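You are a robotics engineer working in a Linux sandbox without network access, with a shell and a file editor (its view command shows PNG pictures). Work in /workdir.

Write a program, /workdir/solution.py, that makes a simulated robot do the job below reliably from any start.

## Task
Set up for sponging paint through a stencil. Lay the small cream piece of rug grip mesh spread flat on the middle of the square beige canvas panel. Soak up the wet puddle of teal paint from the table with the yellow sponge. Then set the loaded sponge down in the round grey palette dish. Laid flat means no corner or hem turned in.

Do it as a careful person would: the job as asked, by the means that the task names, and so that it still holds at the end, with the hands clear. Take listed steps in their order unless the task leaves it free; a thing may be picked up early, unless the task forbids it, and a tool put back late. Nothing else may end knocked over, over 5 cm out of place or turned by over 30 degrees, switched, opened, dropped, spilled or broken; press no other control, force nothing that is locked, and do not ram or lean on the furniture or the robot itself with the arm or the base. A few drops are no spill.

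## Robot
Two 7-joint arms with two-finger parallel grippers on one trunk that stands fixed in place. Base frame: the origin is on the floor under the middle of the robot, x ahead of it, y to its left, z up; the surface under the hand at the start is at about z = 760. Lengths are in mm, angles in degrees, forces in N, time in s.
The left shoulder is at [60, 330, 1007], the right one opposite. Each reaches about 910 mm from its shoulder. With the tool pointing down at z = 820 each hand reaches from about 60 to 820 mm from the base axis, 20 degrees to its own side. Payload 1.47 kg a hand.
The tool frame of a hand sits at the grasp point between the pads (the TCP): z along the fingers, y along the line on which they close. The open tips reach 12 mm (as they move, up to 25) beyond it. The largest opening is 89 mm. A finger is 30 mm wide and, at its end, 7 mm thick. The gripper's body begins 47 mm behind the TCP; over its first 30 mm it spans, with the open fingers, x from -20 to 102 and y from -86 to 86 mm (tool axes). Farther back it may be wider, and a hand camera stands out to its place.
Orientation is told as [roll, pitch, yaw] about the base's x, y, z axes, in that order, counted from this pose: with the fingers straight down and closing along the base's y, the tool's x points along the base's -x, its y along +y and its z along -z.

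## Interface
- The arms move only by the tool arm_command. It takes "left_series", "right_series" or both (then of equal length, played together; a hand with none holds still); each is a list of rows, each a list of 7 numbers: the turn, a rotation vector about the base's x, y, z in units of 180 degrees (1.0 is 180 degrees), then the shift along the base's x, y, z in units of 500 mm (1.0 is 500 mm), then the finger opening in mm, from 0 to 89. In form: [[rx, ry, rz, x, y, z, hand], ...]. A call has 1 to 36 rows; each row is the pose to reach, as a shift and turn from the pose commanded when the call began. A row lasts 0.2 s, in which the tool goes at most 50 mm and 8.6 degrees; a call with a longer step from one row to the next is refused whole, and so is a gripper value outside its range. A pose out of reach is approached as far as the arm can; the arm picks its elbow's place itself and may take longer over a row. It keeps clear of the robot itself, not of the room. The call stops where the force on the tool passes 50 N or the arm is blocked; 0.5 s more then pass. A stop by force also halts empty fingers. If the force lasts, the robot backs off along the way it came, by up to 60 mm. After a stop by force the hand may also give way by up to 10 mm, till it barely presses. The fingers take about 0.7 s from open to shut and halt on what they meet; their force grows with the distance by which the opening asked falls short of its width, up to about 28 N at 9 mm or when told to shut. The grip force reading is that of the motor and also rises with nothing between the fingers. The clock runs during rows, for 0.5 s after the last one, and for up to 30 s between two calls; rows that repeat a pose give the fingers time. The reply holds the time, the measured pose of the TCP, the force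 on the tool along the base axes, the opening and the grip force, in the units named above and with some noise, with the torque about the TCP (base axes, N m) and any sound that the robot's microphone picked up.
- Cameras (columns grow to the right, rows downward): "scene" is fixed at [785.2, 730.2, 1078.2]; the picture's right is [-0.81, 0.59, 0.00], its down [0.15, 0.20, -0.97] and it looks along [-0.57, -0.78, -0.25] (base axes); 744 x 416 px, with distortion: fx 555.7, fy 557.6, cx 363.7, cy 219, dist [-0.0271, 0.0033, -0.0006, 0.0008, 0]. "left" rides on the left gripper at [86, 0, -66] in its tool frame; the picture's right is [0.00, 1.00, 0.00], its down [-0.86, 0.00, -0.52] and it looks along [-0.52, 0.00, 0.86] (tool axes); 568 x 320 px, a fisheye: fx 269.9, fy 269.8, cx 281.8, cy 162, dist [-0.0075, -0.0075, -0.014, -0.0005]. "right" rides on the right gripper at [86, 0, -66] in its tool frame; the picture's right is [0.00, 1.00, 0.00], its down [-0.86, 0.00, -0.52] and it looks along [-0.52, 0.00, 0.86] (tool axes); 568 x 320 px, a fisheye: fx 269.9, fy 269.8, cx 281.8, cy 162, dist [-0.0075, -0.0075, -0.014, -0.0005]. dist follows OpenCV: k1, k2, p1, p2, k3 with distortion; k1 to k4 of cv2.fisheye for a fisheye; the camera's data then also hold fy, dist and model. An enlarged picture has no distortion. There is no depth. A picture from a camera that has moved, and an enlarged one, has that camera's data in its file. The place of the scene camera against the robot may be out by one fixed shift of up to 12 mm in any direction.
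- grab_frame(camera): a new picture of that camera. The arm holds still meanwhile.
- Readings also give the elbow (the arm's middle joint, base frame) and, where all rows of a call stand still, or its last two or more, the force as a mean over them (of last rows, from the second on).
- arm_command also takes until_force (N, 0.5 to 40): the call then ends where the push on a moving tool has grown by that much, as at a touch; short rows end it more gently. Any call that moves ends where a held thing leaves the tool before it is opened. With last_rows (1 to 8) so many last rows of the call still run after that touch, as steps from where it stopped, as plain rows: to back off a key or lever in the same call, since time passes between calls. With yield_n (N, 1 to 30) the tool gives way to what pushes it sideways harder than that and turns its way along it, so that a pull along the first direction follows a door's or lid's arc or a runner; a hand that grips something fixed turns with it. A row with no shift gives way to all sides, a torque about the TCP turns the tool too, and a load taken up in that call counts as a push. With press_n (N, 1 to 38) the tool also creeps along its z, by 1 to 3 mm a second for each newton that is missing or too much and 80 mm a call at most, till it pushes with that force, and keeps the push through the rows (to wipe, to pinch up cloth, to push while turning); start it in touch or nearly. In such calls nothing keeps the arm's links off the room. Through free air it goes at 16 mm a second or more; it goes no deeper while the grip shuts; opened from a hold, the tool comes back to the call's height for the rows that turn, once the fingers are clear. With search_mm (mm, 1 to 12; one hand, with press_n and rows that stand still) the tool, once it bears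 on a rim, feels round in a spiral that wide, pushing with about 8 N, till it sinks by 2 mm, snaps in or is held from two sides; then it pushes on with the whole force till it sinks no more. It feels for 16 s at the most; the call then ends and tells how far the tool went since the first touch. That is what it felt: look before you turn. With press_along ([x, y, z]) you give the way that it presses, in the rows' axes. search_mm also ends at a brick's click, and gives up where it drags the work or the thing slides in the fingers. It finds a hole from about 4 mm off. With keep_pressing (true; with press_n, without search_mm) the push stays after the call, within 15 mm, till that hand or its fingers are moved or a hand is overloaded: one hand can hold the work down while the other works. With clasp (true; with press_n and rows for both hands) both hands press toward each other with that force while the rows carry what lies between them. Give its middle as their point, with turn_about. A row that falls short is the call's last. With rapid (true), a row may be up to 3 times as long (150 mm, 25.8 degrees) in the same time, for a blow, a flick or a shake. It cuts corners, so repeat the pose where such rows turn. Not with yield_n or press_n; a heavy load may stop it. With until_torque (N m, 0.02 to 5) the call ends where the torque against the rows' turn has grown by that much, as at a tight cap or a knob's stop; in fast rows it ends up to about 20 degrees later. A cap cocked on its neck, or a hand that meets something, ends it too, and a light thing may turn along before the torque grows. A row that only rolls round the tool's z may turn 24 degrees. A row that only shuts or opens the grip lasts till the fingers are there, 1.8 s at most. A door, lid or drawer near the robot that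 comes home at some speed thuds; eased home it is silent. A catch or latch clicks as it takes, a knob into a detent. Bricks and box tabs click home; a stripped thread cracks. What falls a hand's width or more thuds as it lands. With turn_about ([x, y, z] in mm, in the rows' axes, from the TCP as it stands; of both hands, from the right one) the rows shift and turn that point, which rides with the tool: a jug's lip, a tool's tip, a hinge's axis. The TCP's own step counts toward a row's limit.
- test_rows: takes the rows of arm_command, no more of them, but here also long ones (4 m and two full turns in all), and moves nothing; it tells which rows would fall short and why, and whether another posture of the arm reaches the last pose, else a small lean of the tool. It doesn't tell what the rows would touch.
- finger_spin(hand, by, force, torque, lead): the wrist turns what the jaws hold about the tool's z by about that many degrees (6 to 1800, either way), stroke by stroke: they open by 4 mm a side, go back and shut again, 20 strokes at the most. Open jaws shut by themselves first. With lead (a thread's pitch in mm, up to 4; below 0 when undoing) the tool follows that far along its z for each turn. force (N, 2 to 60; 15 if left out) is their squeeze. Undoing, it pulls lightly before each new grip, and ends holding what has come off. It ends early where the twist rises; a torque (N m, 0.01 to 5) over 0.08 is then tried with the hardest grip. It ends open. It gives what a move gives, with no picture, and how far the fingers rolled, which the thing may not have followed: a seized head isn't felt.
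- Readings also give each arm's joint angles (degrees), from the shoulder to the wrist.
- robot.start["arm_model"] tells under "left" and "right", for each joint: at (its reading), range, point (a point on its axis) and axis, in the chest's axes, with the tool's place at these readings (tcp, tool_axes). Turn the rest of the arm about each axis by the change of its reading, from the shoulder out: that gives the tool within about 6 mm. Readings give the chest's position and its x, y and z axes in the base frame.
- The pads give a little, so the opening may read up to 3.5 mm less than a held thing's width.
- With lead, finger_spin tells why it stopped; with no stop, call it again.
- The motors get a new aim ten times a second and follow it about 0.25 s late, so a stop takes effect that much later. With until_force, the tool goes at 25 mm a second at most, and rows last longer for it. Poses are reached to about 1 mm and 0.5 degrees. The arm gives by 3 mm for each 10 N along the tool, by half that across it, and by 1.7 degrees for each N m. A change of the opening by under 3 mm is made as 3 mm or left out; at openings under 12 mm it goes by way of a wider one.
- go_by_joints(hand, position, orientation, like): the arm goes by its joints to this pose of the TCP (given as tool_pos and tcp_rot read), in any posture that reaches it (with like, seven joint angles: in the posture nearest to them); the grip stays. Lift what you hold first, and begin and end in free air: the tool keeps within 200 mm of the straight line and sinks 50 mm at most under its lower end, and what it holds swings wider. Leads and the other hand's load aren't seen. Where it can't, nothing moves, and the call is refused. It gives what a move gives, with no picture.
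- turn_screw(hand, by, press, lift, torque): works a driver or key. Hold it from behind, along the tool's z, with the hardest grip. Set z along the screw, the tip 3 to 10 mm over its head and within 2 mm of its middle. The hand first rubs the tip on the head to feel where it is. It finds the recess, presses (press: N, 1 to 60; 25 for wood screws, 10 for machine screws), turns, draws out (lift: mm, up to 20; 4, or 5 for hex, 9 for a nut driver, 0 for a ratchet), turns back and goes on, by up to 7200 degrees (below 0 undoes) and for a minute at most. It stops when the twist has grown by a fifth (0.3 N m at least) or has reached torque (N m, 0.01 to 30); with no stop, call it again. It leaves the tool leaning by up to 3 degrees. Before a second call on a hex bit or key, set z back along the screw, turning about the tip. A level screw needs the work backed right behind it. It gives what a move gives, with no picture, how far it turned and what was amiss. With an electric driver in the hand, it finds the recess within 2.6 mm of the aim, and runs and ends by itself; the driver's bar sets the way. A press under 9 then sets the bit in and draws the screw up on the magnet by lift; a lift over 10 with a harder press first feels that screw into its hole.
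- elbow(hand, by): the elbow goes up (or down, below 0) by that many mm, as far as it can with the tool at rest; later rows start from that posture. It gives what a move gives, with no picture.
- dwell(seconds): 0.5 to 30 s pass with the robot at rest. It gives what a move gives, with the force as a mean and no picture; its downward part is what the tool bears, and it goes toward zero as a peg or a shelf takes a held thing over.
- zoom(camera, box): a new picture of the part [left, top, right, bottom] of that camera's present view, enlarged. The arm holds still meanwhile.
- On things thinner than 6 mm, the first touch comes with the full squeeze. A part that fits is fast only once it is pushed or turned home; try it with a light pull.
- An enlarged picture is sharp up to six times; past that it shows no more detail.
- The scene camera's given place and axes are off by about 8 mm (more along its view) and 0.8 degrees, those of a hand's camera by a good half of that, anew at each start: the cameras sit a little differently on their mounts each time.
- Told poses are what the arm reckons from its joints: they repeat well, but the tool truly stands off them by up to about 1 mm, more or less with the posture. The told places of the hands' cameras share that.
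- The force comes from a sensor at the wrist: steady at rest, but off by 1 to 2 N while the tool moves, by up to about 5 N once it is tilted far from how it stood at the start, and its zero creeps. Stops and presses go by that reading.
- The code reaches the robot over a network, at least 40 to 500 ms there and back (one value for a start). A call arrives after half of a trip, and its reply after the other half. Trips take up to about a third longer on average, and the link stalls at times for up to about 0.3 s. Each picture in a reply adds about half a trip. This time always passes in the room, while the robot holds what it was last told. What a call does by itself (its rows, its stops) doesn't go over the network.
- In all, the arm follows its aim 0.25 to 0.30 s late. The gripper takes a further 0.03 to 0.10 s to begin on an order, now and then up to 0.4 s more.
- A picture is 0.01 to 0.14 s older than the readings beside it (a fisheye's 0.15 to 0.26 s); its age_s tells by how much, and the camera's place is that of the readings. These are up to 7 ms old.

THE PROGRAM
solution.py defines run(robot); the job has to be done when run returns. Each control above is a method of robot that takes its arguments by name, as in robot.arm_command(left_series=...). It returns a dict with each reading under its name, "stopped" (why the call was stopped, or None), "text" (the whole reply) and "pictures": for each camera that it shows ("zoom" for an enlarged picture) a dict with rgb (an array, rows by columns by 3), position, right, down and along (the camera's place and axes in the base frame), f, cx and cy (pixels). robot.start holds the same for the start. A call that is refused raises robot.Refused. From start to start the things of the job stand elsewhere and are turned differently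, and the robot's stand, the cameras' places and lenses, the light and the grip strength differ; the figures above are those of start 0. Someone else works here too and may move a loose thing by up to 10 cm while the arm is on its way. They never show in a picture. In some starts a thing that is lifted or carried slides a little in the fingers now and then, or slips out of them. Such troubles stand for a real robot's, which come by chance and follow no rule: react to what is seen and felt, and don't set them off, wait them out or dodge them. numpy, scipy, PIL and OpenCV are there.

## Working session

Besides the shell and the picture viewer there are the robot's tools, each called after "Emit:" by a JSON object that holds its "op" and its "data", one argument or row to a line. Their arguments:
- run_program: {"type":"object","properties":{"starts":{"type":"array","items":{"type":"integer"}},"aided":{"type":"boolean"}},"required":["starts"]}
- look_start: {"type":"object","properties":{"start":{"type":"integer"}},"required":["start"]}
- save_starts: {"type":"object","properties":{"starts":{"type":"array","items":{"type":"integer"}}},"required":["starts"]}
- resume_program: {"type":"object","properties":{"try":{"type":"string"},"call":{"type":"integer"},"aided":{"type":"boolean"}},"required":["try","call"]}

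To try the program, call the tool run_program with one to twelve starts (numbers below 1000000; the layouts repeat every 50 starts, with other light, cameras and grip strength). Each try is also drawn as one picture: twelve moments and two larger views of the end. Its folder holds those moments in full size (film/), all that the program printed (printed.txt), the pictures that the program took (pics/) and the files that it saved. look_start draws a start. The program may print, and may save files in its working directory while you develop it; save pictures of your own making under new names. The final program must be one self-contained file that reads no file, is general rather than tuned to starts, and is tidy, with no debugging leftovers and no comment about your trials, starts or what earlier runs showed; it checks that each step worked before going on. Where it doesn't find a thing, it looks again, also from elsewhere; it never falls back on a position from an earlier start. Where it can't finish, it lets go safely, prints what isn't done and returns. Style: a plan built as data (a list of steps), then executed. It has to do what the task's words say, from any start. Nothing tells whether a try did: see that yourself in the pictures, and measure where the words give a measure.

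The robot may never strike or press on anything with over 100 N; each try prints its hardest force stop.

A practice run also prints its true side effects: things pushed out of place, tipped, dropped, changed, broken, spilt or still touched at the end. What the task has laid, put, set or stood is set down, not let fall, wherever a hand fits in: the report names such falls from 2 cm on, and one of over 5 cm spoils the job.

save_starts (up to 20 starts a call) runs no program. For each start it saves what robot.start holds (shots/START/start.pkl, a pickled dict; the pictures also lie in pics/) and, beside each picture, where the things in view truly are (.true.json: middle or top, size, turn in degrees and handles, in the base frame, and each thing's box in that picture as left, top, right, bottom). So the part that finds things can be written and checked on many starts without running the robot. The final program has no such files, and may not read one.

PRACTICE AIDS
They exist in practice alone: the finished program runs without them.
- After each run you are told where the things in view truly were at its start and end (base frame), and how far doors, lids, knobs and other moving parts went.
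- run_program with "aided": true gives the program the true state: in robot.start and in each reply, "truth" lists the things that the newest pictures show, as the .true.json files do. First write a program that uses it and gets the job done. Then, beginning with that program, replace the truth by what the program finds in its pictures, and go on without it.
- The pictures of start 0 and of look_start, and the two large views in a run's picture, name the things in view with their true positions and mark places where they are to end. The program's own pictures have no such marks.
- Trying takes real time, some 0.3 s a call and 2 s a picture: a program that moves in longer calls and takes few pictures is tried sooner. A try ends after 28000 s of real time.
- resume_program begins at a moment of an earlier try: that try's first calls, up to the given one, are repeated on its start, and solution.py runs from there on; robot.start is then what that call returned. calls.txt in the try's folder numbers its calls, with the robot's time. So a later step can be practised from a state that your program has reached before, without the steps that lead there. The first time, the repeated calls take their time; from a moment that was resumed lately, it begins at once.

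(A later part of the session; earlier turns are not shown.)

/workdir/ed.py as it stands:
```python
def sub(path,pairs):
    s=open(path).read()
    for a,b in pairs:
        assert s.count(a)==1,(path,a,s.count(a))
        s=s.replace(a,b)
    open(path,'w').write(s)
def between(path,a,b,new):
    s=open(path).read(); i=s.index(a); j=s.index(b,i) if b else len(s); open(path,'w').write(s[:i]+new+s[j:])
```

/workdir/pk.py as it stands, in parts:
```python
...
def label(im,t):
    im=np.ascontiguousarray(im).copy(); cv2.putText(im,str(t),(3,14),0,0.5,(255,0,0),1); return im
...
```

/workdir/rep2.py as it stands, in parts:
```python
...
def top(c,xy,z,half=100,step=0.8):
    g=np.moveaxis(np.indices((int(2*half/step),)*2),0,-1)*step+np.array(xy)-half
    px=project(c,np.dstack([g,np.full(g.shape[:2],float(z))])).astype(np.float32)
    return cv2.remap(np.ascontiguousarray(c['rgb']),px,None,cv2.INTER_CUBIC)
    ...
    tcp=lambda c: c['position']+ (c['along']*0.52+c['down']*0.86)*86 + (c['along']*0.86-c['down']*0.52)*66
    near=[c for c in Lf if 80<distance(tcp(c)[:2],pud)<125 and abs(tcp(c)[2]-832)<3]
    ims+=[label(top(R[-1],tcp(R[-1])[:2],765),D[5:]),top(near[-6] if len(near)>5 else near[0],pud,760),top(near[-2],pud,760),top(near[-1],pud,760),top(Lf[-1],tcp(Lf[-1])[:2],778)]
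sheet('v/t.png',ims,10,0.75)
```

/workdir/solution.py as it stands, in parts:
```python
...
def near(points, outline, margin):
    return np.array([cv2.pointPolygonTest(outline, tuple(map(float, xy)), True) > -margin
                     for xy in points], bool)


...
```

Emit:
{"op": "run_program", "data": {
  "starts": [9116,9245,9301,9405,9508,9614,9719,9823,9930,10036,10142,10249]
}}

```text
start 9116: the program ran to its end; ended at 172 s after 101 calls; force stops 0; side effects: none; picture: runs/042_start9116/film.png
truly, at the start (base frame, mm): rug grip mesh middle [445.0, 120.0, 761.0], its own corners [[422.0, 153.0, 761.0], [411.0, 98.0, 761.0], [472.0, 86.0, 761.0], [483.0, 141.0, 761.0]], 100% lying open; canvas face top [425.0, -360.0, 764.0], turned -90.0 degrees; sponge middle [313.0, -339.0, 774.0]; palette top [349.0, 288.0, 764.0], turned 159.0 degrees; canvas panel middle [425.0, -360.0, 762.0], turned -90.0 degrees; palette middle [349.0, 288.0, 769.0], turned 159.0 degrees; journal page middle [749.0, 18.0, 761.0], its own corners [[620.0, 109.0, 761.0], [631.0, -73.0, 761.0], [873.0, -63.0, 761.0], [870.0, 119.0, 761.0]], 100% lying open; craft mat middle [753.0, 10.0, 760.0], its own corners [[550.0, 262.0, 760.0], [550.0, -242.0, 760.0], [956.0, -242.0, 760.0], [956.0, 262.0, 760.0]], 100% lying open; brayer roller middle [600.0, -365.0, 775.0], turned to 0.3 degrees (shut 0.0, open 360.0); brayer middle [595.0, -431.0, 771.0], turned 86.0 degrees
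truly, at the end (base frame, mm): rug grip mesh middle [425.0, -359.0, 765.0], its own corners [[456.0, -333.0, 765.0], [401.0, -327.0, 765.0], [394.0, -389.0, 765.0], [449.0, -395.0, 765.0]], 100% lying open; canvas face top [425.0, -360.0, 764.0], turned -90.0 degrees; sponge middle [347.0, 286.0, 778.0]; palette top [349.0, 288.0, 764.0], turned 159.0 degrees; canvas panel middle [425.0, -360.0, 762.0], turned -90.0 degrees; palette middle [349.0, 288.0, 769.0], turned 159.0 degrees; brayer middle [595.0, -431.0, 771.0], turned 86.0 degrees; brayer roller middle [600.0, -365.0, 775.0], turned to 0.3 degrees (shut 0.0, open 360.0)
truly, parts that move: brayer roller turns from 0 (shut) to 360 (open) degrees: 0.3 at the start, 0.3 to 0.3 on the way, 0.3 at the end; sepia ink pad lid turns from 0 (shut) to 170 (open) degrees: -0 at the start, -0 to -0 on the way, -0 at the end
done: give the joints room to move
done: find the things
done: pick up the mesh
done: lay the mesh flat on the middle of the canvas
done: pick up the sponge
done: soak up the puddle
done: set the sponge down in the dish
done: see that the mesh has stayed in place
done: clear the hands

start 9245: the program ran to its end; ended at 176 s after 97 calls; force stops 0; side effects: none; picture: runs/042_start9245/film.png
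truly, at the start (base frame, mm): rug grip mesh middle [445.0, 220.0, 761.0], its own corners [[422.0, 253.0, 761.0], [411.0, 198.0, 761.0], [472.0, 186.0, 761.0], [484.0, 241.0, 761.0]], 100% lying open; canvas face top [425.0, -260.0, 764.0], turned -90.0 degrees; sponge middle [382.0, -55.0, 774.0]; palette top [357.0, 591.0, 764.0], turned 48.0 degrees; canvas panel middle [425.0, -260.0, 762.0], turned -90.0 degrees; brayer roller middle [600.0, -265.0, 775.0], turned to 0.3 degrees (shut 0.0, open 360.0); brayer middle [595.0, -331.0, 771.0], turned 86.0 degrees; gear stamp middle [715.0, -255.0, 773.0], turned -86.0 degrees; palette middle [357.0, 591.0, 769.0], turned 48.0 degrees; clock stamp middle [710.0, -330.0, 773.0], turned -97.0 degrees; journal page middle [749.0, 118.0, 761.0], its own corners [[620.0, 209.0, 761.0], [631.0, 27.0, 761.0], [873.0, 37.0, 761.0], [870.0, 219.0, 761.0]], 100% lying open; craft mat middle [753.0, 110.0, 760.0], its own corners [[550.0, 362.0, 760.0], [550.0, -142.0, 760.0], [956.0, -142.0, 760.0], [956.0, 362.0, 760.0]], 100% lying open
truly, at the end (base frame, mm): rug grip mesh middle [425.0, -261.0, 765.0], its own corners [[450.0, -230.0, 765.0], [395.0, -235.0, 765.0], [401.0, -297.0, 765.0], [456.0, -292.0, 765.0]], 100% lying open; canvas face top [425.0, -260.0, 764.0], turned -90.0 degrees; sponge middle [357.0, 589.0, 778.0]; palette top [357.0, 591.0, 764.0], turned 48.0 degrees; palette middle [357.0, 591.0, 769.0], turned 48.0 degrees; canvas panel middle [425.0, -260.0, 762.0], turned -90.0 degrees; brayer middle [595.0, -331.0, 771.0], turned 86.0 degrees
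truly, parts that move: brayer roller turns from 0 (shut) to 360 (open) degrees: 0.3 at the start, 0.3 to 0.3 on the way, 0.3 at the end; white paint flip lid turns from 0 (shut) to 160 (open) degrees: -0 at the start, -0 to -0 on the way, -0 at the end; teal paint flip lid turns from 0 (shut) to 160 (open) degrees: -0 at the start, -0 to -0 on the way, -0 at the end; sepia ink pad lid turns from 0 (shut) to 170 (open) degrees: -0 at the start, -0 to -0 on the way, -0 at the end
done: give the joints room to move
done: find the things
done: pick up the mesh
done: lay the mesh flat on the middle of the canvas
done: pick up the sponge
done: soak up the puddle
done: set the sponge down in the dish
done: see that the mesh has stayed in place
done: clear the hands

start 9301: the program ran to its end; ended at 195 s after 110 calls; force stops 0; side effects: none; picture: runs/042_start9301/film.png
truly, at the start (base frame, mm): rug grip mesh middle [495.0, 120.0, 761.0], its own corners [[472.0, 153.0, 761.0], [461.0, 98.0, 761.0], [522.0, 86.0, 761.0], [533.0, 141.0, 761.0]], 100% lying open; canvas face top [475.0, -360.0, 764.0], turned -90.0 degrees; sponge middle [475.0, -245.0, 774.0]; palette top [466.0, 353.0, 764.0], turned -23.0 degrees; palette middle [466.0, 353.0, 769.0], turned -23.0 degrees; canvas panel middle [475.0, -360.0, 762.0], turned -90.0 degrees
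truly, at the end (base frame, mm): rug grip mesh middle [478.0, -360.0, 765.0], its own corners [[505.0, -331.0, 765.0], [450.0, -332.0, 765.0], [452.0, -394.0, 765.0], [507.0, -393.0, 765.0]], 100% lying open; canvas face top [475.0, -360.0, 764.0], turned -90.0 degrees; sponge middle [463.0, 351.0, 778.0]; palette top [466.0, 353.0, 764.0], turned -23.0 degrees; palette middle [466.0, 353.0, 769.0], turned -23.0 degrees; canvas panel middle [475.0, -360.0, 762.0], turned -90.0 degrees; brayer middle [645.0, -431.0, 771.0], turned 86.0 degrees
truly, parts that move: brayer roller turns from 0 (shut) to 360 (open) degrees: 0.3 at the start, 0.3 to 0.3 on the way, 0.3 at the end; sepia ink pad lid turns from 0 (shut) to 170 (open) degrees: -0 at the start, -0 to -0 on the way, -0 at the end
done: give the joints room to move
done: find the things
done: pick up the mesh
done: lay the mesh flat on the middle of the canvas
done: pick up the sponge
done: soak up the puddle
done: set the sponge down in the dish
done: see that the mesh has stayed in place
done: clear the hands

start 9405: the program ran to its end; ended at 144 s after 97 calls; force stops 0; side effects: none; picture: runs/042_start9405/film.png
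truly, at the start (base frame, mm): rug grip mesh middle [495.0, 170.0, 761.0], its own corners [[472.0, 203.0, 761.0], [461.0, 148.0, 761.0], [522.0, 136.0, 761.0], [533.0, 191.0, 761.0]], 100% lying open; canvas face top [475.0, -310.0, 764.0], turned -90.0 degrees; sponge middle [378.0, -92.0, 774.0]; palette top [531.0, 405.0, 764.0], turned -35.0 degrees; canvas panel middle [475.0, -310.0, 762.0], turned -90.0 degrees; brayer roller middle [650.0, -315.0, 775.0], turned to 0.3 degrees (shut 0.0, open 360.0); palette middle [531.0, 405.0, 769.0], turned -35.0 degrees; brayer middle [645.0, -381.0, 771.0], turned 86.0 degrees
truly, at the end (base frame, mm): rug grip mesh middle [478.0, -312.0, 765.0], its own corners [[504.0, -281.0, 765.0], [448.0, -285.0, 765.0], [452.0, -347.0, 765.0], [508.0, -344.0, 765.0]], 100% lying open; canvas face top [475.0, -310.0, 764.0], turned -90.0 degrees; sponge middle [530.0, 402.0, 778.0]; palette top [531.0, 405.0, 764.0], turned -35.0 degrees; palette middle [531.0, 405.0, 769.0], turned -35.0 degrees; canvas panel middle [475.0, -310.0, 762.0], turned -90.0 degrees
truly, parts that move: brayer roller turns from 0 (shut) to 360 (open) degrees: 0.3 at the start, 0.3 to 0.3 on the way, 0.3 at the end; white paint flip lid turns from 0 (shut) to 160 (open) degrees: -0 at the start, -0 to -0 on the way, -0 at the end; teal paint flip lid turns from 0 (shut) to 160 (open) degrees: -0 at the start, -0 to -0 on the way, -0 at the end; sepia ink pad lid turns from 0 (shut) to 170 (open) degrees: -0 at the start, -0 to -0 on the way, -0 at the end
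done: give the joints room to move
done: find the things
done: pick up the mesh
done: lay the mesh flat on the middle of the canvas
done: pick up the sponge
done: soak up the puddle
done: set the sponge down in the dish
done: see that the mesh has stayed in place
done: clear the hands

start 9508: the program ran to its end; ended at 157 s after 97 calls; force stops 0; side effects: none; picture: runs/042_start9508/film.png
truly, at the start (base frame, mm): rug grip mesh middle [495.0, 220.0, 761.0], its own corners [[472.0, 253.0, 761.0], [461.0, 198.0, 761.0], [522.0, 186.0, 761.0], [533.0, 241.0, 761.0]], 100% lying open; canvas face top [475.0, -260.0, 764.0], turned -90.0 degrees; sponge middle [567.0, 111.0, 774.0]; palette top [398.0, 414.0, 764.0], turned -63.0 degrees; canvas panel middle [475.0, -260.0, 762.0], turned -90.0 degrees; palette middle [398.0, 414.0, 769.0], turned -63.0 degrees; brayer roller middle [650.0, -265.0, 775.0], turned to 0.3 degrees (shut 0.0, open 360.0); brayer middle [645.0, -331.0, 771.0], turned 86.0 degrees; gear stamp middle [765.0, -255.0, 773.0], turned -86.0 degrees
truly, at the end (base frame, mm): rug grip mesh middle [474.0, -257.0, 765.0], its own corners [[506.0, -233.0, 765.0], [451.0, -223.0, 765.0], [441.0, -285.0, 765.0], [496.0, -294.0, 765.0]], 100% lying open; canvas face top [475.0, -260.0, 764.0], turned -90.0 degrees; sponge middle [399.0, 410.0, 778.0]; palette top [398.0, 414.0, 764.0], turned -63.0 degrees; palette middle [398.0, 414.0, 769.0], turned -63.0 degrees; canvas panel middle [475.0, -260.0, 762.0], turned -90.0 degrees
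truly, parts that move: brayer roller turns from 0 (shut) to 360 (open) degrees: 0.3 at the start, 0.3 to 0.3 on the way, 0.3 at the end; white paint flip lid turns from 0 (shut) to 160 (open) degrees: -0 at the start, -0 to -0 on the way, -0 at the end; teal paint flip lid turns from 0 (shut) to 160 (open) degrees: -0 at the start, -0 to -0 on the way, -0 at the end; sepia ink pad lid turns from 0 (shut) to 170 (open) degrees: -0 at the start, -0 to -0 on the way, -0 at the end
done: give the joints room to move
done: find the things
done: pick up the mesh
done: lay the mesh flat on the middle of the canvas
done: pick up the sponge
done: soak up the puddle
done: set the sponge down in the dish
done: see that the mesh has stayed in place
done: clear the hands

start 9614: the program ran to its end; ended at 206 s after 102 calls; force stops 0; side effects: none; picture: runs/042_start9614/film.png
truly, at the start (base frame, mm): rug grip mesh middle [495.0, 120.0, 761.0], its own corners [[472.0, 153.0, 761.0], [461.0, 98.0, 761.0], [522.0, 86.0, 761.0], [533.0, 141.0, 761.0]], 100% lying open; canvas face top [475.0, -360.0, 764.0], turned -90.0 degrees; sponge middle [442.0, -178.0, 774.0]; palette top [558.0, 387.0, 764.0], turned -180.0 degrees; canvas panel middle [475.0, -360.0, 762.0], turned -90.0 degrees; brayer roller middle [650.0, -365.0, 775.0], turned to 0.3 degrees (shut 0.0, open 360.0); brayer middle [645.0, -431.0, 771.0], turned 86.0 degrees; gear stamp middle [765.0, -355.0, 773.0], turned -86.0 degrees; clock stamp middle [760.0, -430.0, 773.0], turned -97.0 degrees; sepia ink pad lid middle [874.0, -385.0, 776.0], turned to -0.0 degrees (shut 0.0, open 170.0); sepia ink pad middle [877.0, -385.0, 767.0], turned -90.0 degrees; teal paint flip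 lid middle [922.0, -146.0, 855.0], turned to -0.0 degrees (shut 0.0, open 160.0); bottle cap middle [923.0, -146.0, 846.0], turned -23.0 degrees
truly, at the end (base frame, mm): rug grip mesh middle [477.0, -359.0, 765.0], its own corners [[503.0, -330.0, 765.0], [448.0, -331.0, 765.0], [450.0, -394.0, 765.0], [505.0, -392.0, 765.0]], 100% lying open; canvas face top [475.0, -360.0, 764.0], turned -90.0 degrees; sponge middle [558.0, 386.0, 778.0]; palette top [558.0, 387.0, 764.0], turned -180.0 degrees; canvas panel middle [475.0, -360.0, 762.0], turned -90.0 degrees; palette middle [558.0, 387.0, 769.0], turned -180.0 degrees; brayer middle [645.0, -431.0, 771.0], turned 86.0 degrees
truly, parts that move: brayer roller turns from 0 (shut) to 360 (open) degrees: 0.3 at the start, 0.3 to 0.3 on the way, 0.3 at the end; sepia ink pad lid turns from 0 (shut) to 170 (open) degrees: -0 at the start, -0 to -0 on the way, -0 at the end; teal paint flip lid turns from 0 (shut) to 160 (open) degrees: -0 at the start, -0 to -0 on the way, -0 at the end; white paint flip lid turns from 0 (shut) to 160 (open) degrees: -0 at the start, -0 to -0 on the way, -0 at the end
done: give the joints room to move
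done: find the things
done: pick up the mesh
done: lay the mesh flat on the middle of the canvas
done: pick up the sponge
done: soak up the puddle
done: set the sponge down in the dish
done: see that the mesh has stayed in place
done: clear the hands

start 9719: the program ran to its end; ended at 161 s after 101 calls; force stops 0; side effects: none; picture: runs/042_start9719/film.png
truly, at the start (base frame, mm): rug grip mesh middle [445.0, 170.0, 761.0], its own corners [[422.0, 203.0, 761.0], [411.0, 148.0, 761.0], [472.0, 136.0, 761.0], [483.0, 191.0, 761.0]], 100% lying open; canvas face top [425.0, -310.0, 764.0], turned -90.0 degrees; sponge middle [340.0, 85.0, 774.0]; palette top [378.0, 548.0, 764.0], turned -158.0 degrees; canvas panel middle [425.0, -310.0, 762.0], turned -90.0 degrees; palette middle [378.0, 548.0, 769.0], turned -158.0 degrees; brayer roller middle [600.0, -315.0, 775.0], turned to 0.3 degrees (shut 0.0, open 360.0)
truly, at the end (base frame, mm): rug grip mesh middle [425.0, -310.0, 765.0], its own corners [[453.0, -282.0, 765.0], [398.0, -281.0, 765.0], [396.0, -343.0, 765.0], [452.0, -345.0, 765.0]], 100% lying open; canvas face top [425.0, -310.0, 764.0], turned -90.0 degrees; sponge middle [379.0, 545.0, 778.0]; palette top [378.0, 548.0, 764.0], turned -158.0 degrees; palette middle [378.0, 548.0, 769.0], turned -158.0 degrees; canvas panel middle [425.0, -310.0, 762.0], turned -90.0 degrees; brayer middle [595.0, -381.0, 771.0], turned 86.0 degrees
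truly, parts that move: brayer roller turns from 0 (shut) to 360 (open) degrees: 0.3 at the start, 0.3 to 0.3 on the way, 0.3 at the end; white paint flip lid turns from 0 (shut) to 160 (open) degrees: -0 at the start, -0 to -0 on the way, -0 at the end; teal paint flip lid turns from 0 (shut) to 160 (open) degrees: -0 at the start, -0 to -0 on the way, -0 at the end; sepia ink pad lid turns from 0 (shut) to 170 (open) degrees: -0 at the start, -0 to -0 on the way, -0 at the end
done: give the joints room to move
done: find the things
done: pick up the mesh
done: lay the mesh flat on the middle of the canvas
done: pick up the sponge
done: soak up the puddle
done: set the sponge down in the dish
done: see that the mesh has stayed in place
done: clear the hands

start 9823: the program ran to its end; ended at 170 s after 97 calls; force stops 0; side effects: none; picture: runs/042_start9823/film.png
truly, at the start (base frame, mm): rug grip mesh middle [445.0, 120.0, 761.0], its own corners [[422.0, 153.0, 761.0], [411.0, 98.0, 761.0], [472.0, 86.0, 761.0], [483.0, 141.0, 761.0]], 100% lying open; canvas face top [425.0, -360.0, 764.0], turned -90.0 degrees; sponge middle [386.0, -179.0, 774.0]; palette top [423.0, 491.0, 764.0], turned -117.0 degrees; canvas panel middle [425.0, -360.0, 762.0], turned -90.0 degrees; brayer roller middle [600.0, -365.0, 775.0], turned to 0.3 degrees (shut 0.0, open 360.0); brayer middle [595.0, -431.0, 771.0], turned 86.0 degrees; gear stamp middle [715.0, -355.0, 773.0], turned -86.0 degrees; clock stamp middle [710.0, -430.0, 773.0], turned -97.0 degrees; journal page middle [749.0, 18.0, 761.0], its own corners [[620.0, 109.0, 761.0], [631.0, -73.0, 761.0], [873.0, -63.0, 761.0], [870.0, 119.0, 761.0]], 100% lying open; palette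 middle [423.0, 491.0, 769.0], turned -117.0 degrees
truly, at the end (base frame, mm): rug grip mesh middle [425.0, -358.0, 765.0], its own corners [[454.0, -330.0, 765.0], [398.0, -327.0, 765.0], [395.0, -389.0, 765.0], [451.0, -392.0, 765.0]], 100% lying open; canvas face top [425.0, -360.0, 764.0], turned -90.0 degrees; sponge middle [423.0, 488.0, 778.0]; palette top [423.0, 491.0, 764.0], turned -117.0 degrees; palette middle [423.0, 491.0, 769.0], turned -117.0 degrees; canvas panel middle [425.0, -360.0, 762.0], turned -90.0 degrees; brayer middle [595.0, -431.0, 771.0], turned 86.0 degrees; brayer roller middle [600.0, -365.0, 775.0], turned to 0.3 degrees (shut 0.0, open 360.0)
truly, parts that move: brayer roller turns from 0 (shut) to 360 (open) degrees: 0.3 at the start, 0.3 to 0.3 on the way, 0.3 at the end; white paint flip lid turns from 0 (shut) to 160 (open) degrees: -0 at the start, -0 to -0 on the way, -0 at the end; teal paint flip lid turns from 0 (shut) to 160 (open) degrees: -0 at the start, -0 to -0 on the way, -0 at the end; sepia ink pad lid turns from 0 (shut) to 170 (open) degrees: -0 at the start, -0 to -0 on the way, -0 at the end
done: give the joints room to move
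done: find the things
done: pick up the mesh
done: lay the mesh flat on the middle of the canvas
done: pick up the sponge
done: soak up the puddle
done: set the sponge down in the dish
done: see that the mesh has stayed in place
done: clear the hands

start 9930: the program ran to its end; ended at 154 s after 97 calls; force stops 0; side effects: none; picture: runs/042_start9930/film.png
truly, at the start (base frame, mm): rug grip mesh middle [445.0, 120.0, 761.0], its own corners [[422.0, 153.0, 761.0], [411.0, 98.0, 761.0], [472.0, 86.0, 761.0], [483.0, 141.0, 761.0]], 100% lying open; canvas face top [425.0, -360.0, 764.0], turned -90.0 degrees; sponge middle [392.0, -167.0, 774.0]; palette top [518.0, 350.0, 764.0], turned 107.0 degrees; canvas panel middle [425.0, -360.0, 762.0], turned -90.0 degrees; brayer roller middle [600.0, -365.0, 775.0], turned to 0.3 degrees (shut 0.0, open 360.0); brayer middle [595.0, -431.0, 771.0], turned 86.0 degrees; palette middle [518.0, 350.0, 769.0], turned 107.0 degrees; gear stamp middle [715.0, -355.0, 773.0], turned -86.0 degrees; clock stamp middle [710.0, -430.0, 773.0], turned -97.0 degrees
truly, at the end (base frame, mm): rug grip mesh middle [425.0, -363.0, 765.0], its own corners [[455.0, -337.0, 765.0], [399.0, -333.0, 765.0], [395.0, -395.0, 765.0], [450.0, -399.0, 765.0]], 100% lying open; canvas face top [425.0, -360.0, 764.0], turned -90.0 degrees; sponge middle [515.0, 349.0, 778.0]; palette top [518.0, 350.0, 764.0], turned 107.0 degrees; canvas panel middle [425.0, -360.0, 762.0], turned -90.0 degrees; palette middle [518.0, 350.0, 769.0], turned 107.0 degrees; brayer middle [595.0, -431.0, 771.0], turned 86.0 degrees; brayer roller middle [600.0, -365.0, 775.0], turned to 0.3 degrees (shut 0.0, open 360.0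)
truly, parts that move: brayer roller turns from 0 (shut) to 360 (open) degrees: 0.3 at the start, 0.3 to 0.3 on the way, 0.3 at the end; white paint flip lid turns from 0 (shut) to 160 (open) degrees: -0 at the start, -0 to -0 on the way, -0 at the end; teal paint flip lid turns from 0 (shut) to 160 (open) degrees: -0 at the start, -0 to -0 on the way, -0 at the end; sepia ink pad lid turns from 0 (shut) to 170 (open) degrees: -0 at the start, -0 to -0 on the way, -0 at the end
done: give the joints room to move
done: find the things
done: pick up the mesh
done: lay the mesh flat on the middle of the canvas
done: pick up the sponge
done: soak up the puddle
done: set the sponge down in the dish
done: see that the mesh has stayed in place
done: clear the hands

start 10036: the program ran to its end; ended at 134 s after 87 calls; force stops 0; side effects: none; picture: runs/042_start10036/film.png
truly, at the start (base frame, mm): rug grip mesh middle [445.0, 120.0, 761.0], its own corners [[422.0, 153.0, 761.0], [411.0, 98.0, 761.0], [472.0, 86.0, 761.0], [483.0, 141.0, 761.0]], 100% lying open; canvas face top [425.0, -360.0, 764.0], turned -90.0 degrees; sponge middle [419.0, -230.0, 774.0]; palette top [463.0, 308.0, 764.0], turned -6.0 degrees; canvas panel middle [425.0, -360.0, 762.0], turned -90.0 degrees; palette middle [463.0, 308.0, 769.0], turned -6.0 degrees; brayer roller middle [600.0, -365.0, 775.0], turned to 0.3 degrees (shut 0.0, open 360.0); brayer middle [595.0, -431.0, 771.0], turned 86.0 degrees; gear stamp middle [715.0, -355.0, 773.0], turned -86.0 degrees; clock stamp middle [710.0, -430.0, 773.0], turned -97.0 degrees; journal page middle [749.0, 18.0, 761.0], its own corners [[620.0, 109.0, 761.0], [631.0, -73.0, 761.0], [873.0, -63.0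, 761.0], [870.0, 119.0, 761.0]], 100% lying open; craft mat middle [753.0, 10.0, 760.0], its own corners [[550.0, 262.0, 760.0], [550.0, -242.0, 760.0], [956.0, -242.0, 760.0], [956.0, 262.0, 760.0]], 100% lying open
truly, at the end (base frame, mm): rug grip mesh middle [427.0, -359.0, 765.0], its own corners [[447.0, -324.0, 765.0], [393.0, -339.0, 765.0], [409.0, -399.0, 765.0], [463.0, -385.0, 765.0]], 100% lying open; canvas face top [425.0, -360.0, 764.0], turned -90.0 degrees; sponge middle [463.0, 307.0, 778.0]; palette top [463.0, 308.0, 764.0], turned -6.0 degrees; canvas panel middle [425.0, -360.0, 762.0], turned -90.0 degrees; palette middle [463.0, 308.0, 769.0], turned -6.0 degrees; brayer middle [595.0, -431.0, 771.0], turned 86.0 degrees; brayer roller middle [600.0, -365.0, 775.0], turned to 0.3 degrees (shut 0.0, open 360.0)
truly, parts that move: brayer roller turns from 0 (shut) to 360 (open) degrees: 0.3 at the start, 0.3 to 0.3 on the way, 0.3 at the end; white paint flip lid turns from 0 (shut) to 160 (open) degrees: -0 at the start, -0 to -0 on the way, -0 at the end; teal paint flip lid turns from 0 (shut) to 160 (open) degrees: -0 at the start, -0 to -0 on the way, -0 at the end; sepia ink pad lid turns from 0 (shut) to 170 (open) degrees: -0 at the start, -0 to -0 on the way, -0 at the end
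done: give the joints room to move
done: find the things
done: pick up the mesh
done: lay the mesh flat on the middle of the canvas
done: pick up the sponge
done: soak up the puddle
done: set the sponge down in the dish
done: see that the mesh has stayed in place
done: clear the hands

start 10142: the program ran to its end; ended at 133 s after 84 calls; force stops 0; side effects: none; picture: runs/042_start10142/film.png
truly, at the start (base frame, mm): rug grip mesh middle [445.0, 220.0, 761.0], its own corners [[422.0, 253.0, 761.0], [411.0, 198.0, 761.0], [472.0, 186.0, 761.0], [484.0, 241.0, 761.0]], 100% lying open; canvas face top [425.0, -260.0, 764.0], turned -90.0 degrees; sponge middle [311.0, -275.0, 774.0]; palette top [405.0, 474.0, 764.0], turned -12.0 degrees; canvas panel middle [425.0, -260.0, 762.0], turned -90.0 degrees; brayer roller middle [600.0, -265.0, 775.0], turned to 0.3 degrees (shut 0.0, open 360.0); brayer middle [595.0, -331.0, 771.0], turned 86.0 degrees; palette middle [405.0, 474.0, 769.0], turned -12.0 degrees; gear stamp middle [715.0, -255.0, 773.0], turned -86.0 degrees; journal page middle [749.0, 118.0, 761.0], its own corners [[620.0, 209.0, 761.0], [631.0, 27.0, 761.0], [873.0, 37.0, 761.0], [870.0, 219.0, 761.0]], 100% lying open; clock stamp middle [710.0, -330.0, 773.0], turned -97.0 degrees; craft mat middle [753.0, 110.0, 760.0], its own corners [[550.0, 362.0, 760.0], [550.0, -142.0, 760.0], [956.0, -142.0, 760.0], [956.0, 362.0, 760.0]], 100% lying open
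truly, at the end (base frame, mm): rug grip mesh middle [425.0, -261.0, 765.0], its own corners [[453.0, -233.0, 765.0], [398.0, -231.0, 765.0], [395.0, -293.0, 765.0], [451.0, -295.0, 765.0]], 100% lying open; canvas face top [425.0, -260.0, 764.0], turned -90.0 degrees; sponge middle [404.0, 471.0, 778.0]; palette top [405.0, 474.0, 764.0], turned -12.0 degrees; palette middle [405.0, 474.0, 769.0], turned -12.0 degrees; canvas panel middle [425.0, -260.0, 762.0], turned -90.0 degrees; brayer middle [595.0, -331.0, 771.0], turned 86.0 degrees
truly, parts that move: brayer roller turns from 0 (shut) to 360 (open) degrees: 0.3 at the start, 0.3 to 0.3 on the way, 0.3 at the end; white paint flip lid turns from 0 (shut) to 160 (open) degrees: -0 at the start, -0 to -0 on the way, -0 at the end; sepia ink pad lid turns from 0 (shut) to 170 (open) degrees: -0 at the start, -0 to -0 on the way, -0 at the end
done: give the joints room to move
done: find the things
done: pick up the mesh
done: lay the mesh flat on the middle of the canvas
done: pick up the sponge
done: soak up the puddle
done: set the sponge down in the dish
done: see that the mesh has stayed in place
done: clear the hands

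start 10249: the program ran to its end; ended at 190 s after 97 calls; force stops 0; side effects: none; picture: runs/042_start10249/film.png
truly, at the start (base frame, mm): rug grip mesh middle [395.0, 220.0, 761.0], its own corners [[372.0, 253.0, 761.0], [361.0, 198.0, 761.0], [422.0, 186.0, 761.0], [434.0, 241.0, 761.0]], 100% lying open; canvas face top [375.0, -260.0, 764.0], turned -90.0 degrees; sponge middle [446.0, -75.0, 774.0]; palette top [352.0, 371.0, 764.0], turned 4.0 degrees; canvas panel middle [375.0, -260.0, 762.0], turned -90.0 degrees; brayer roller middle [550.0, -265.0, 775.0], turned to 0.3 degrees (shut 0.0, open 360.0); palette middle [352.0, 371.0, 769.0], turned 4.0 degrees; brayer middle [545.0, -331.0, 771.0], turned 86.0 degrees; gear stamp middle [665.0, -255.0, 773.0], turned -86.0 degrees; clock stamp middle [660.0, -330.0, 773.0], turned -97.0 degrees; journal page middle [699.0, 118.0, 761.0], its own corners [[570.0, 209.0, 761.0], [581.0, 27.0, 761.0], [823.0, 37.0, 761.0], [820.0, 219.0, 761.0]], 100% lying open; craft mat middle [703.0, 110.0, 760.0], its own corners [[500.0, 362.0, 760.0], [500.0, -142.0, 760.0], [906.0, -142.0, 760.0], [906.0, 362.0, 760.0]], 100% lying open; teal paint flip lid middle [822.0, -46.0, 855.0], turned to -0.0 degrees (shut 0.0, open 160.0)
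truly, at the end (base frame, mm): rug grip mesh middle [374.0, -256.0, 765.0], its own corners [[405.0, -230.0, 765.0], [350.0, -224.0, 765.0], [343.0, -286.0, 765.0], [398.0, -292.0, 765.0]], 100% lying open; canvas face top [375.0, -260.0, 764.0], turned -90.0 degrees; sponge middle [352.0, 369.0, 778.0]; palette top [352.0, 371.0, 764.0], turned 4.0 degrees; palette middle [352.0, 371.0, 769.0], turned 4.0 degrees; brayer middle [545.0, -331.0, 771.0], turned 86.0 degrees; canvas panel middle [375.0, -260.0, 762.0], turned -90.0 degrees; flat brush middle [614.0, 606.0, 766.0], turned -4.0 degrees; narrow brush middle [609.0, 651.0, 766.0], turned 3.0 degrees; heat tool middle [646.0, -675.0, 788.0], turned -90.0 degrees
truly, parts that move: brayer roller turns from 0 (shut) to 360 (open) degrees: 0.3 at the start, 0.3 to 0.3 on the way, 0.3 at the end; teal paint flip lid turns from 0 (shut) to 160 (open) degrees: -0 at the start, -0 to -0 on the way, -0 at the end; white paint flip lid turns from 0 (shut) to 160 (open) degrees: -0 at the start, -0 to -0 on the way, -0 at the end; sepia ink pad lid turns from 0 (shut) to 170 (open) degrees: -0 at the start, -0 to -0 on the way, -0 at the end
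done: give the joints room to move
done: find the things
done: pick up the mesh
done: lay the mesh flat on the middle of the canvas
done: pick up the sponge
done: soak up the puddle
done: set the sponge down in the dish
done: see that the mesh has stayed in place
done: clear the hands
```

```bash
cd /workdir && python3 - <<'E'
from ed import *
sub('rep2.py',[
("    near=[c for c in Lf if 80<","    near=[c for c in C if 80<"),
("    ims+=[label(","    near=[c for c in near if ('left' in c['name'])==('left' in near[-1]['name'])]; W=Lf if 'left' in near[-1]['name'] else R; Dc=[c for c in W if tcp(c)[1]>250][-1]\n    ims+=[label("),
("top(Lf[-1],tcp(Lf[-1])[:2],778)","top(Dc,tcp(Dc)[:2],778)"),
])
E
python3 rep2.py 42; md5sum solution.py runs/042_start9116/solution.py; for d in runs/042_*; do echo -n "$(grep -c go_by_joints $d/calls.txt) "; done
```

```text
09fd8c47f367a67bcb91f1a1ca475759  solution.py
09fd8c47f367a67bcb91f1a1ca475759  runs/042_start9116/solution.py
0 0 0 0 0 0 0 0 1 0 0 0 
```

View /workdir/v/t.png

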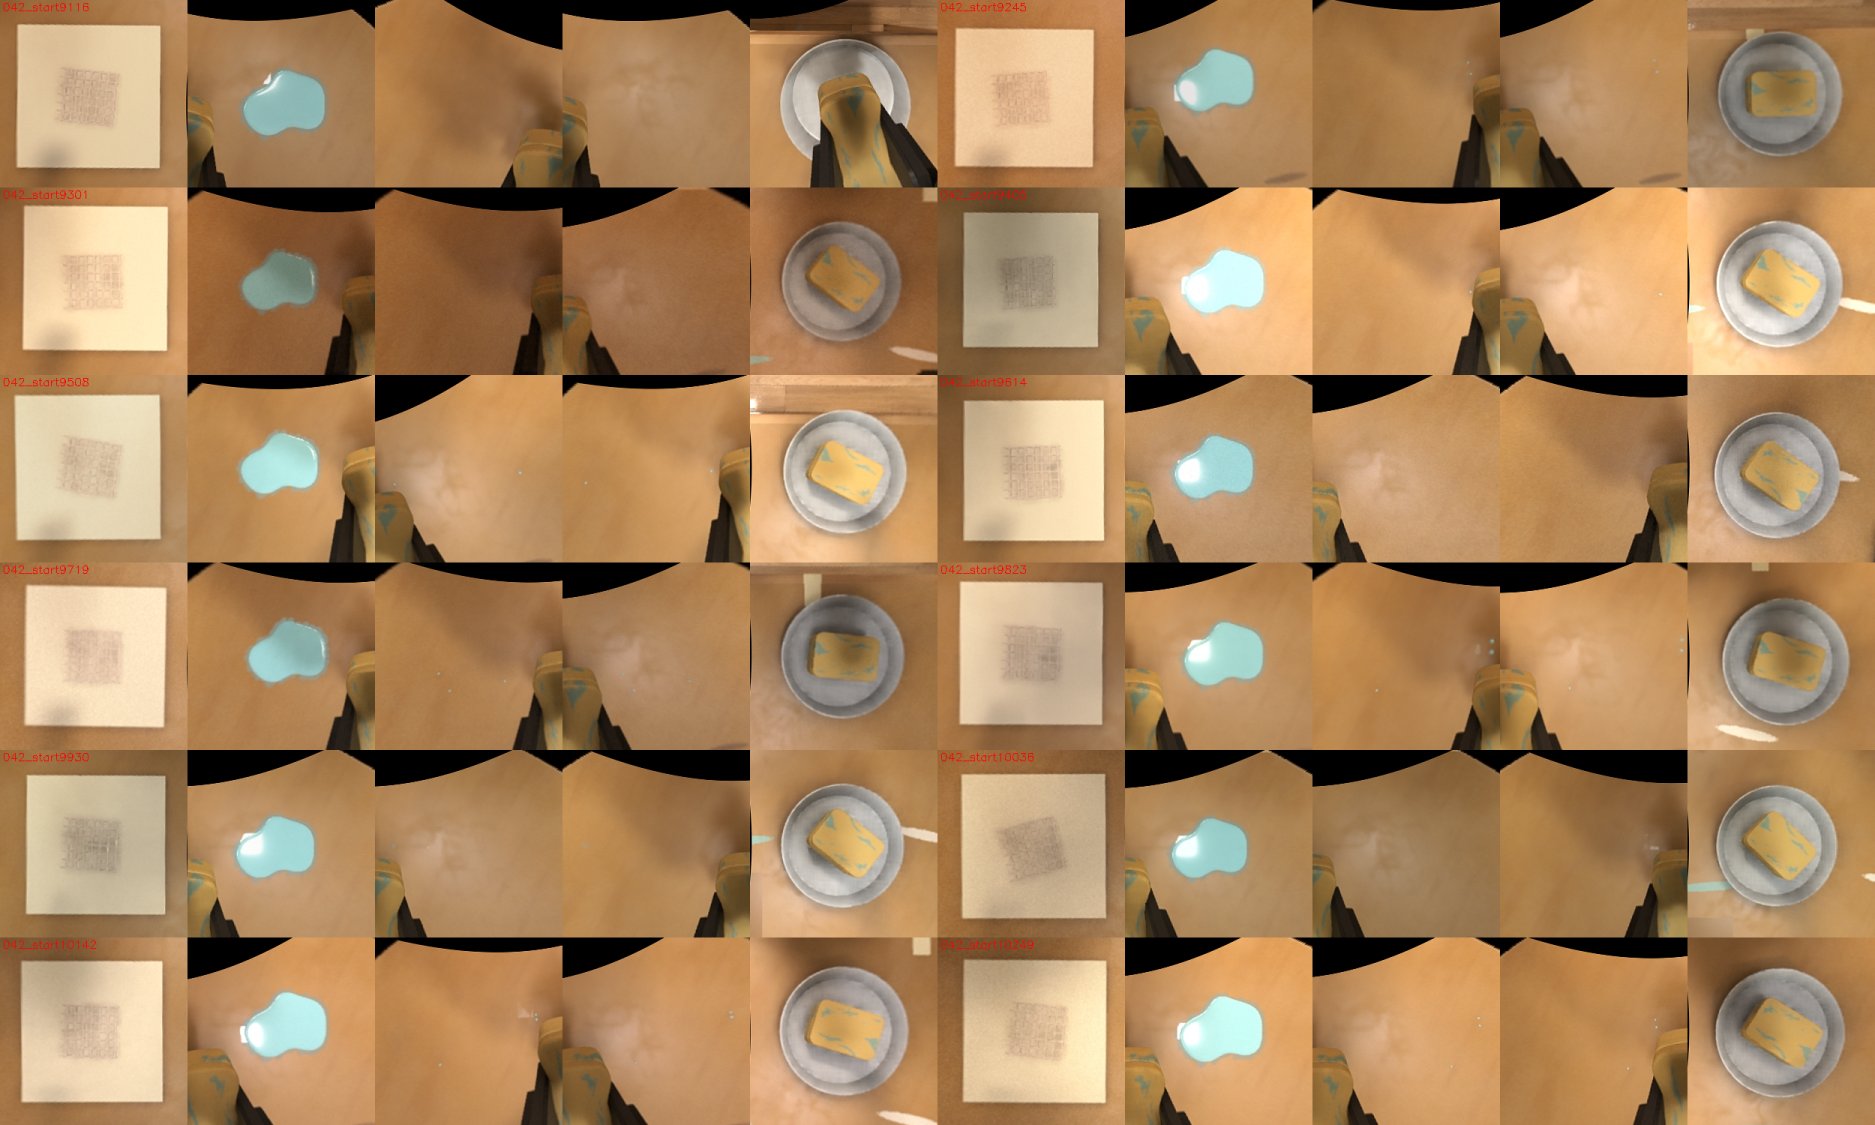

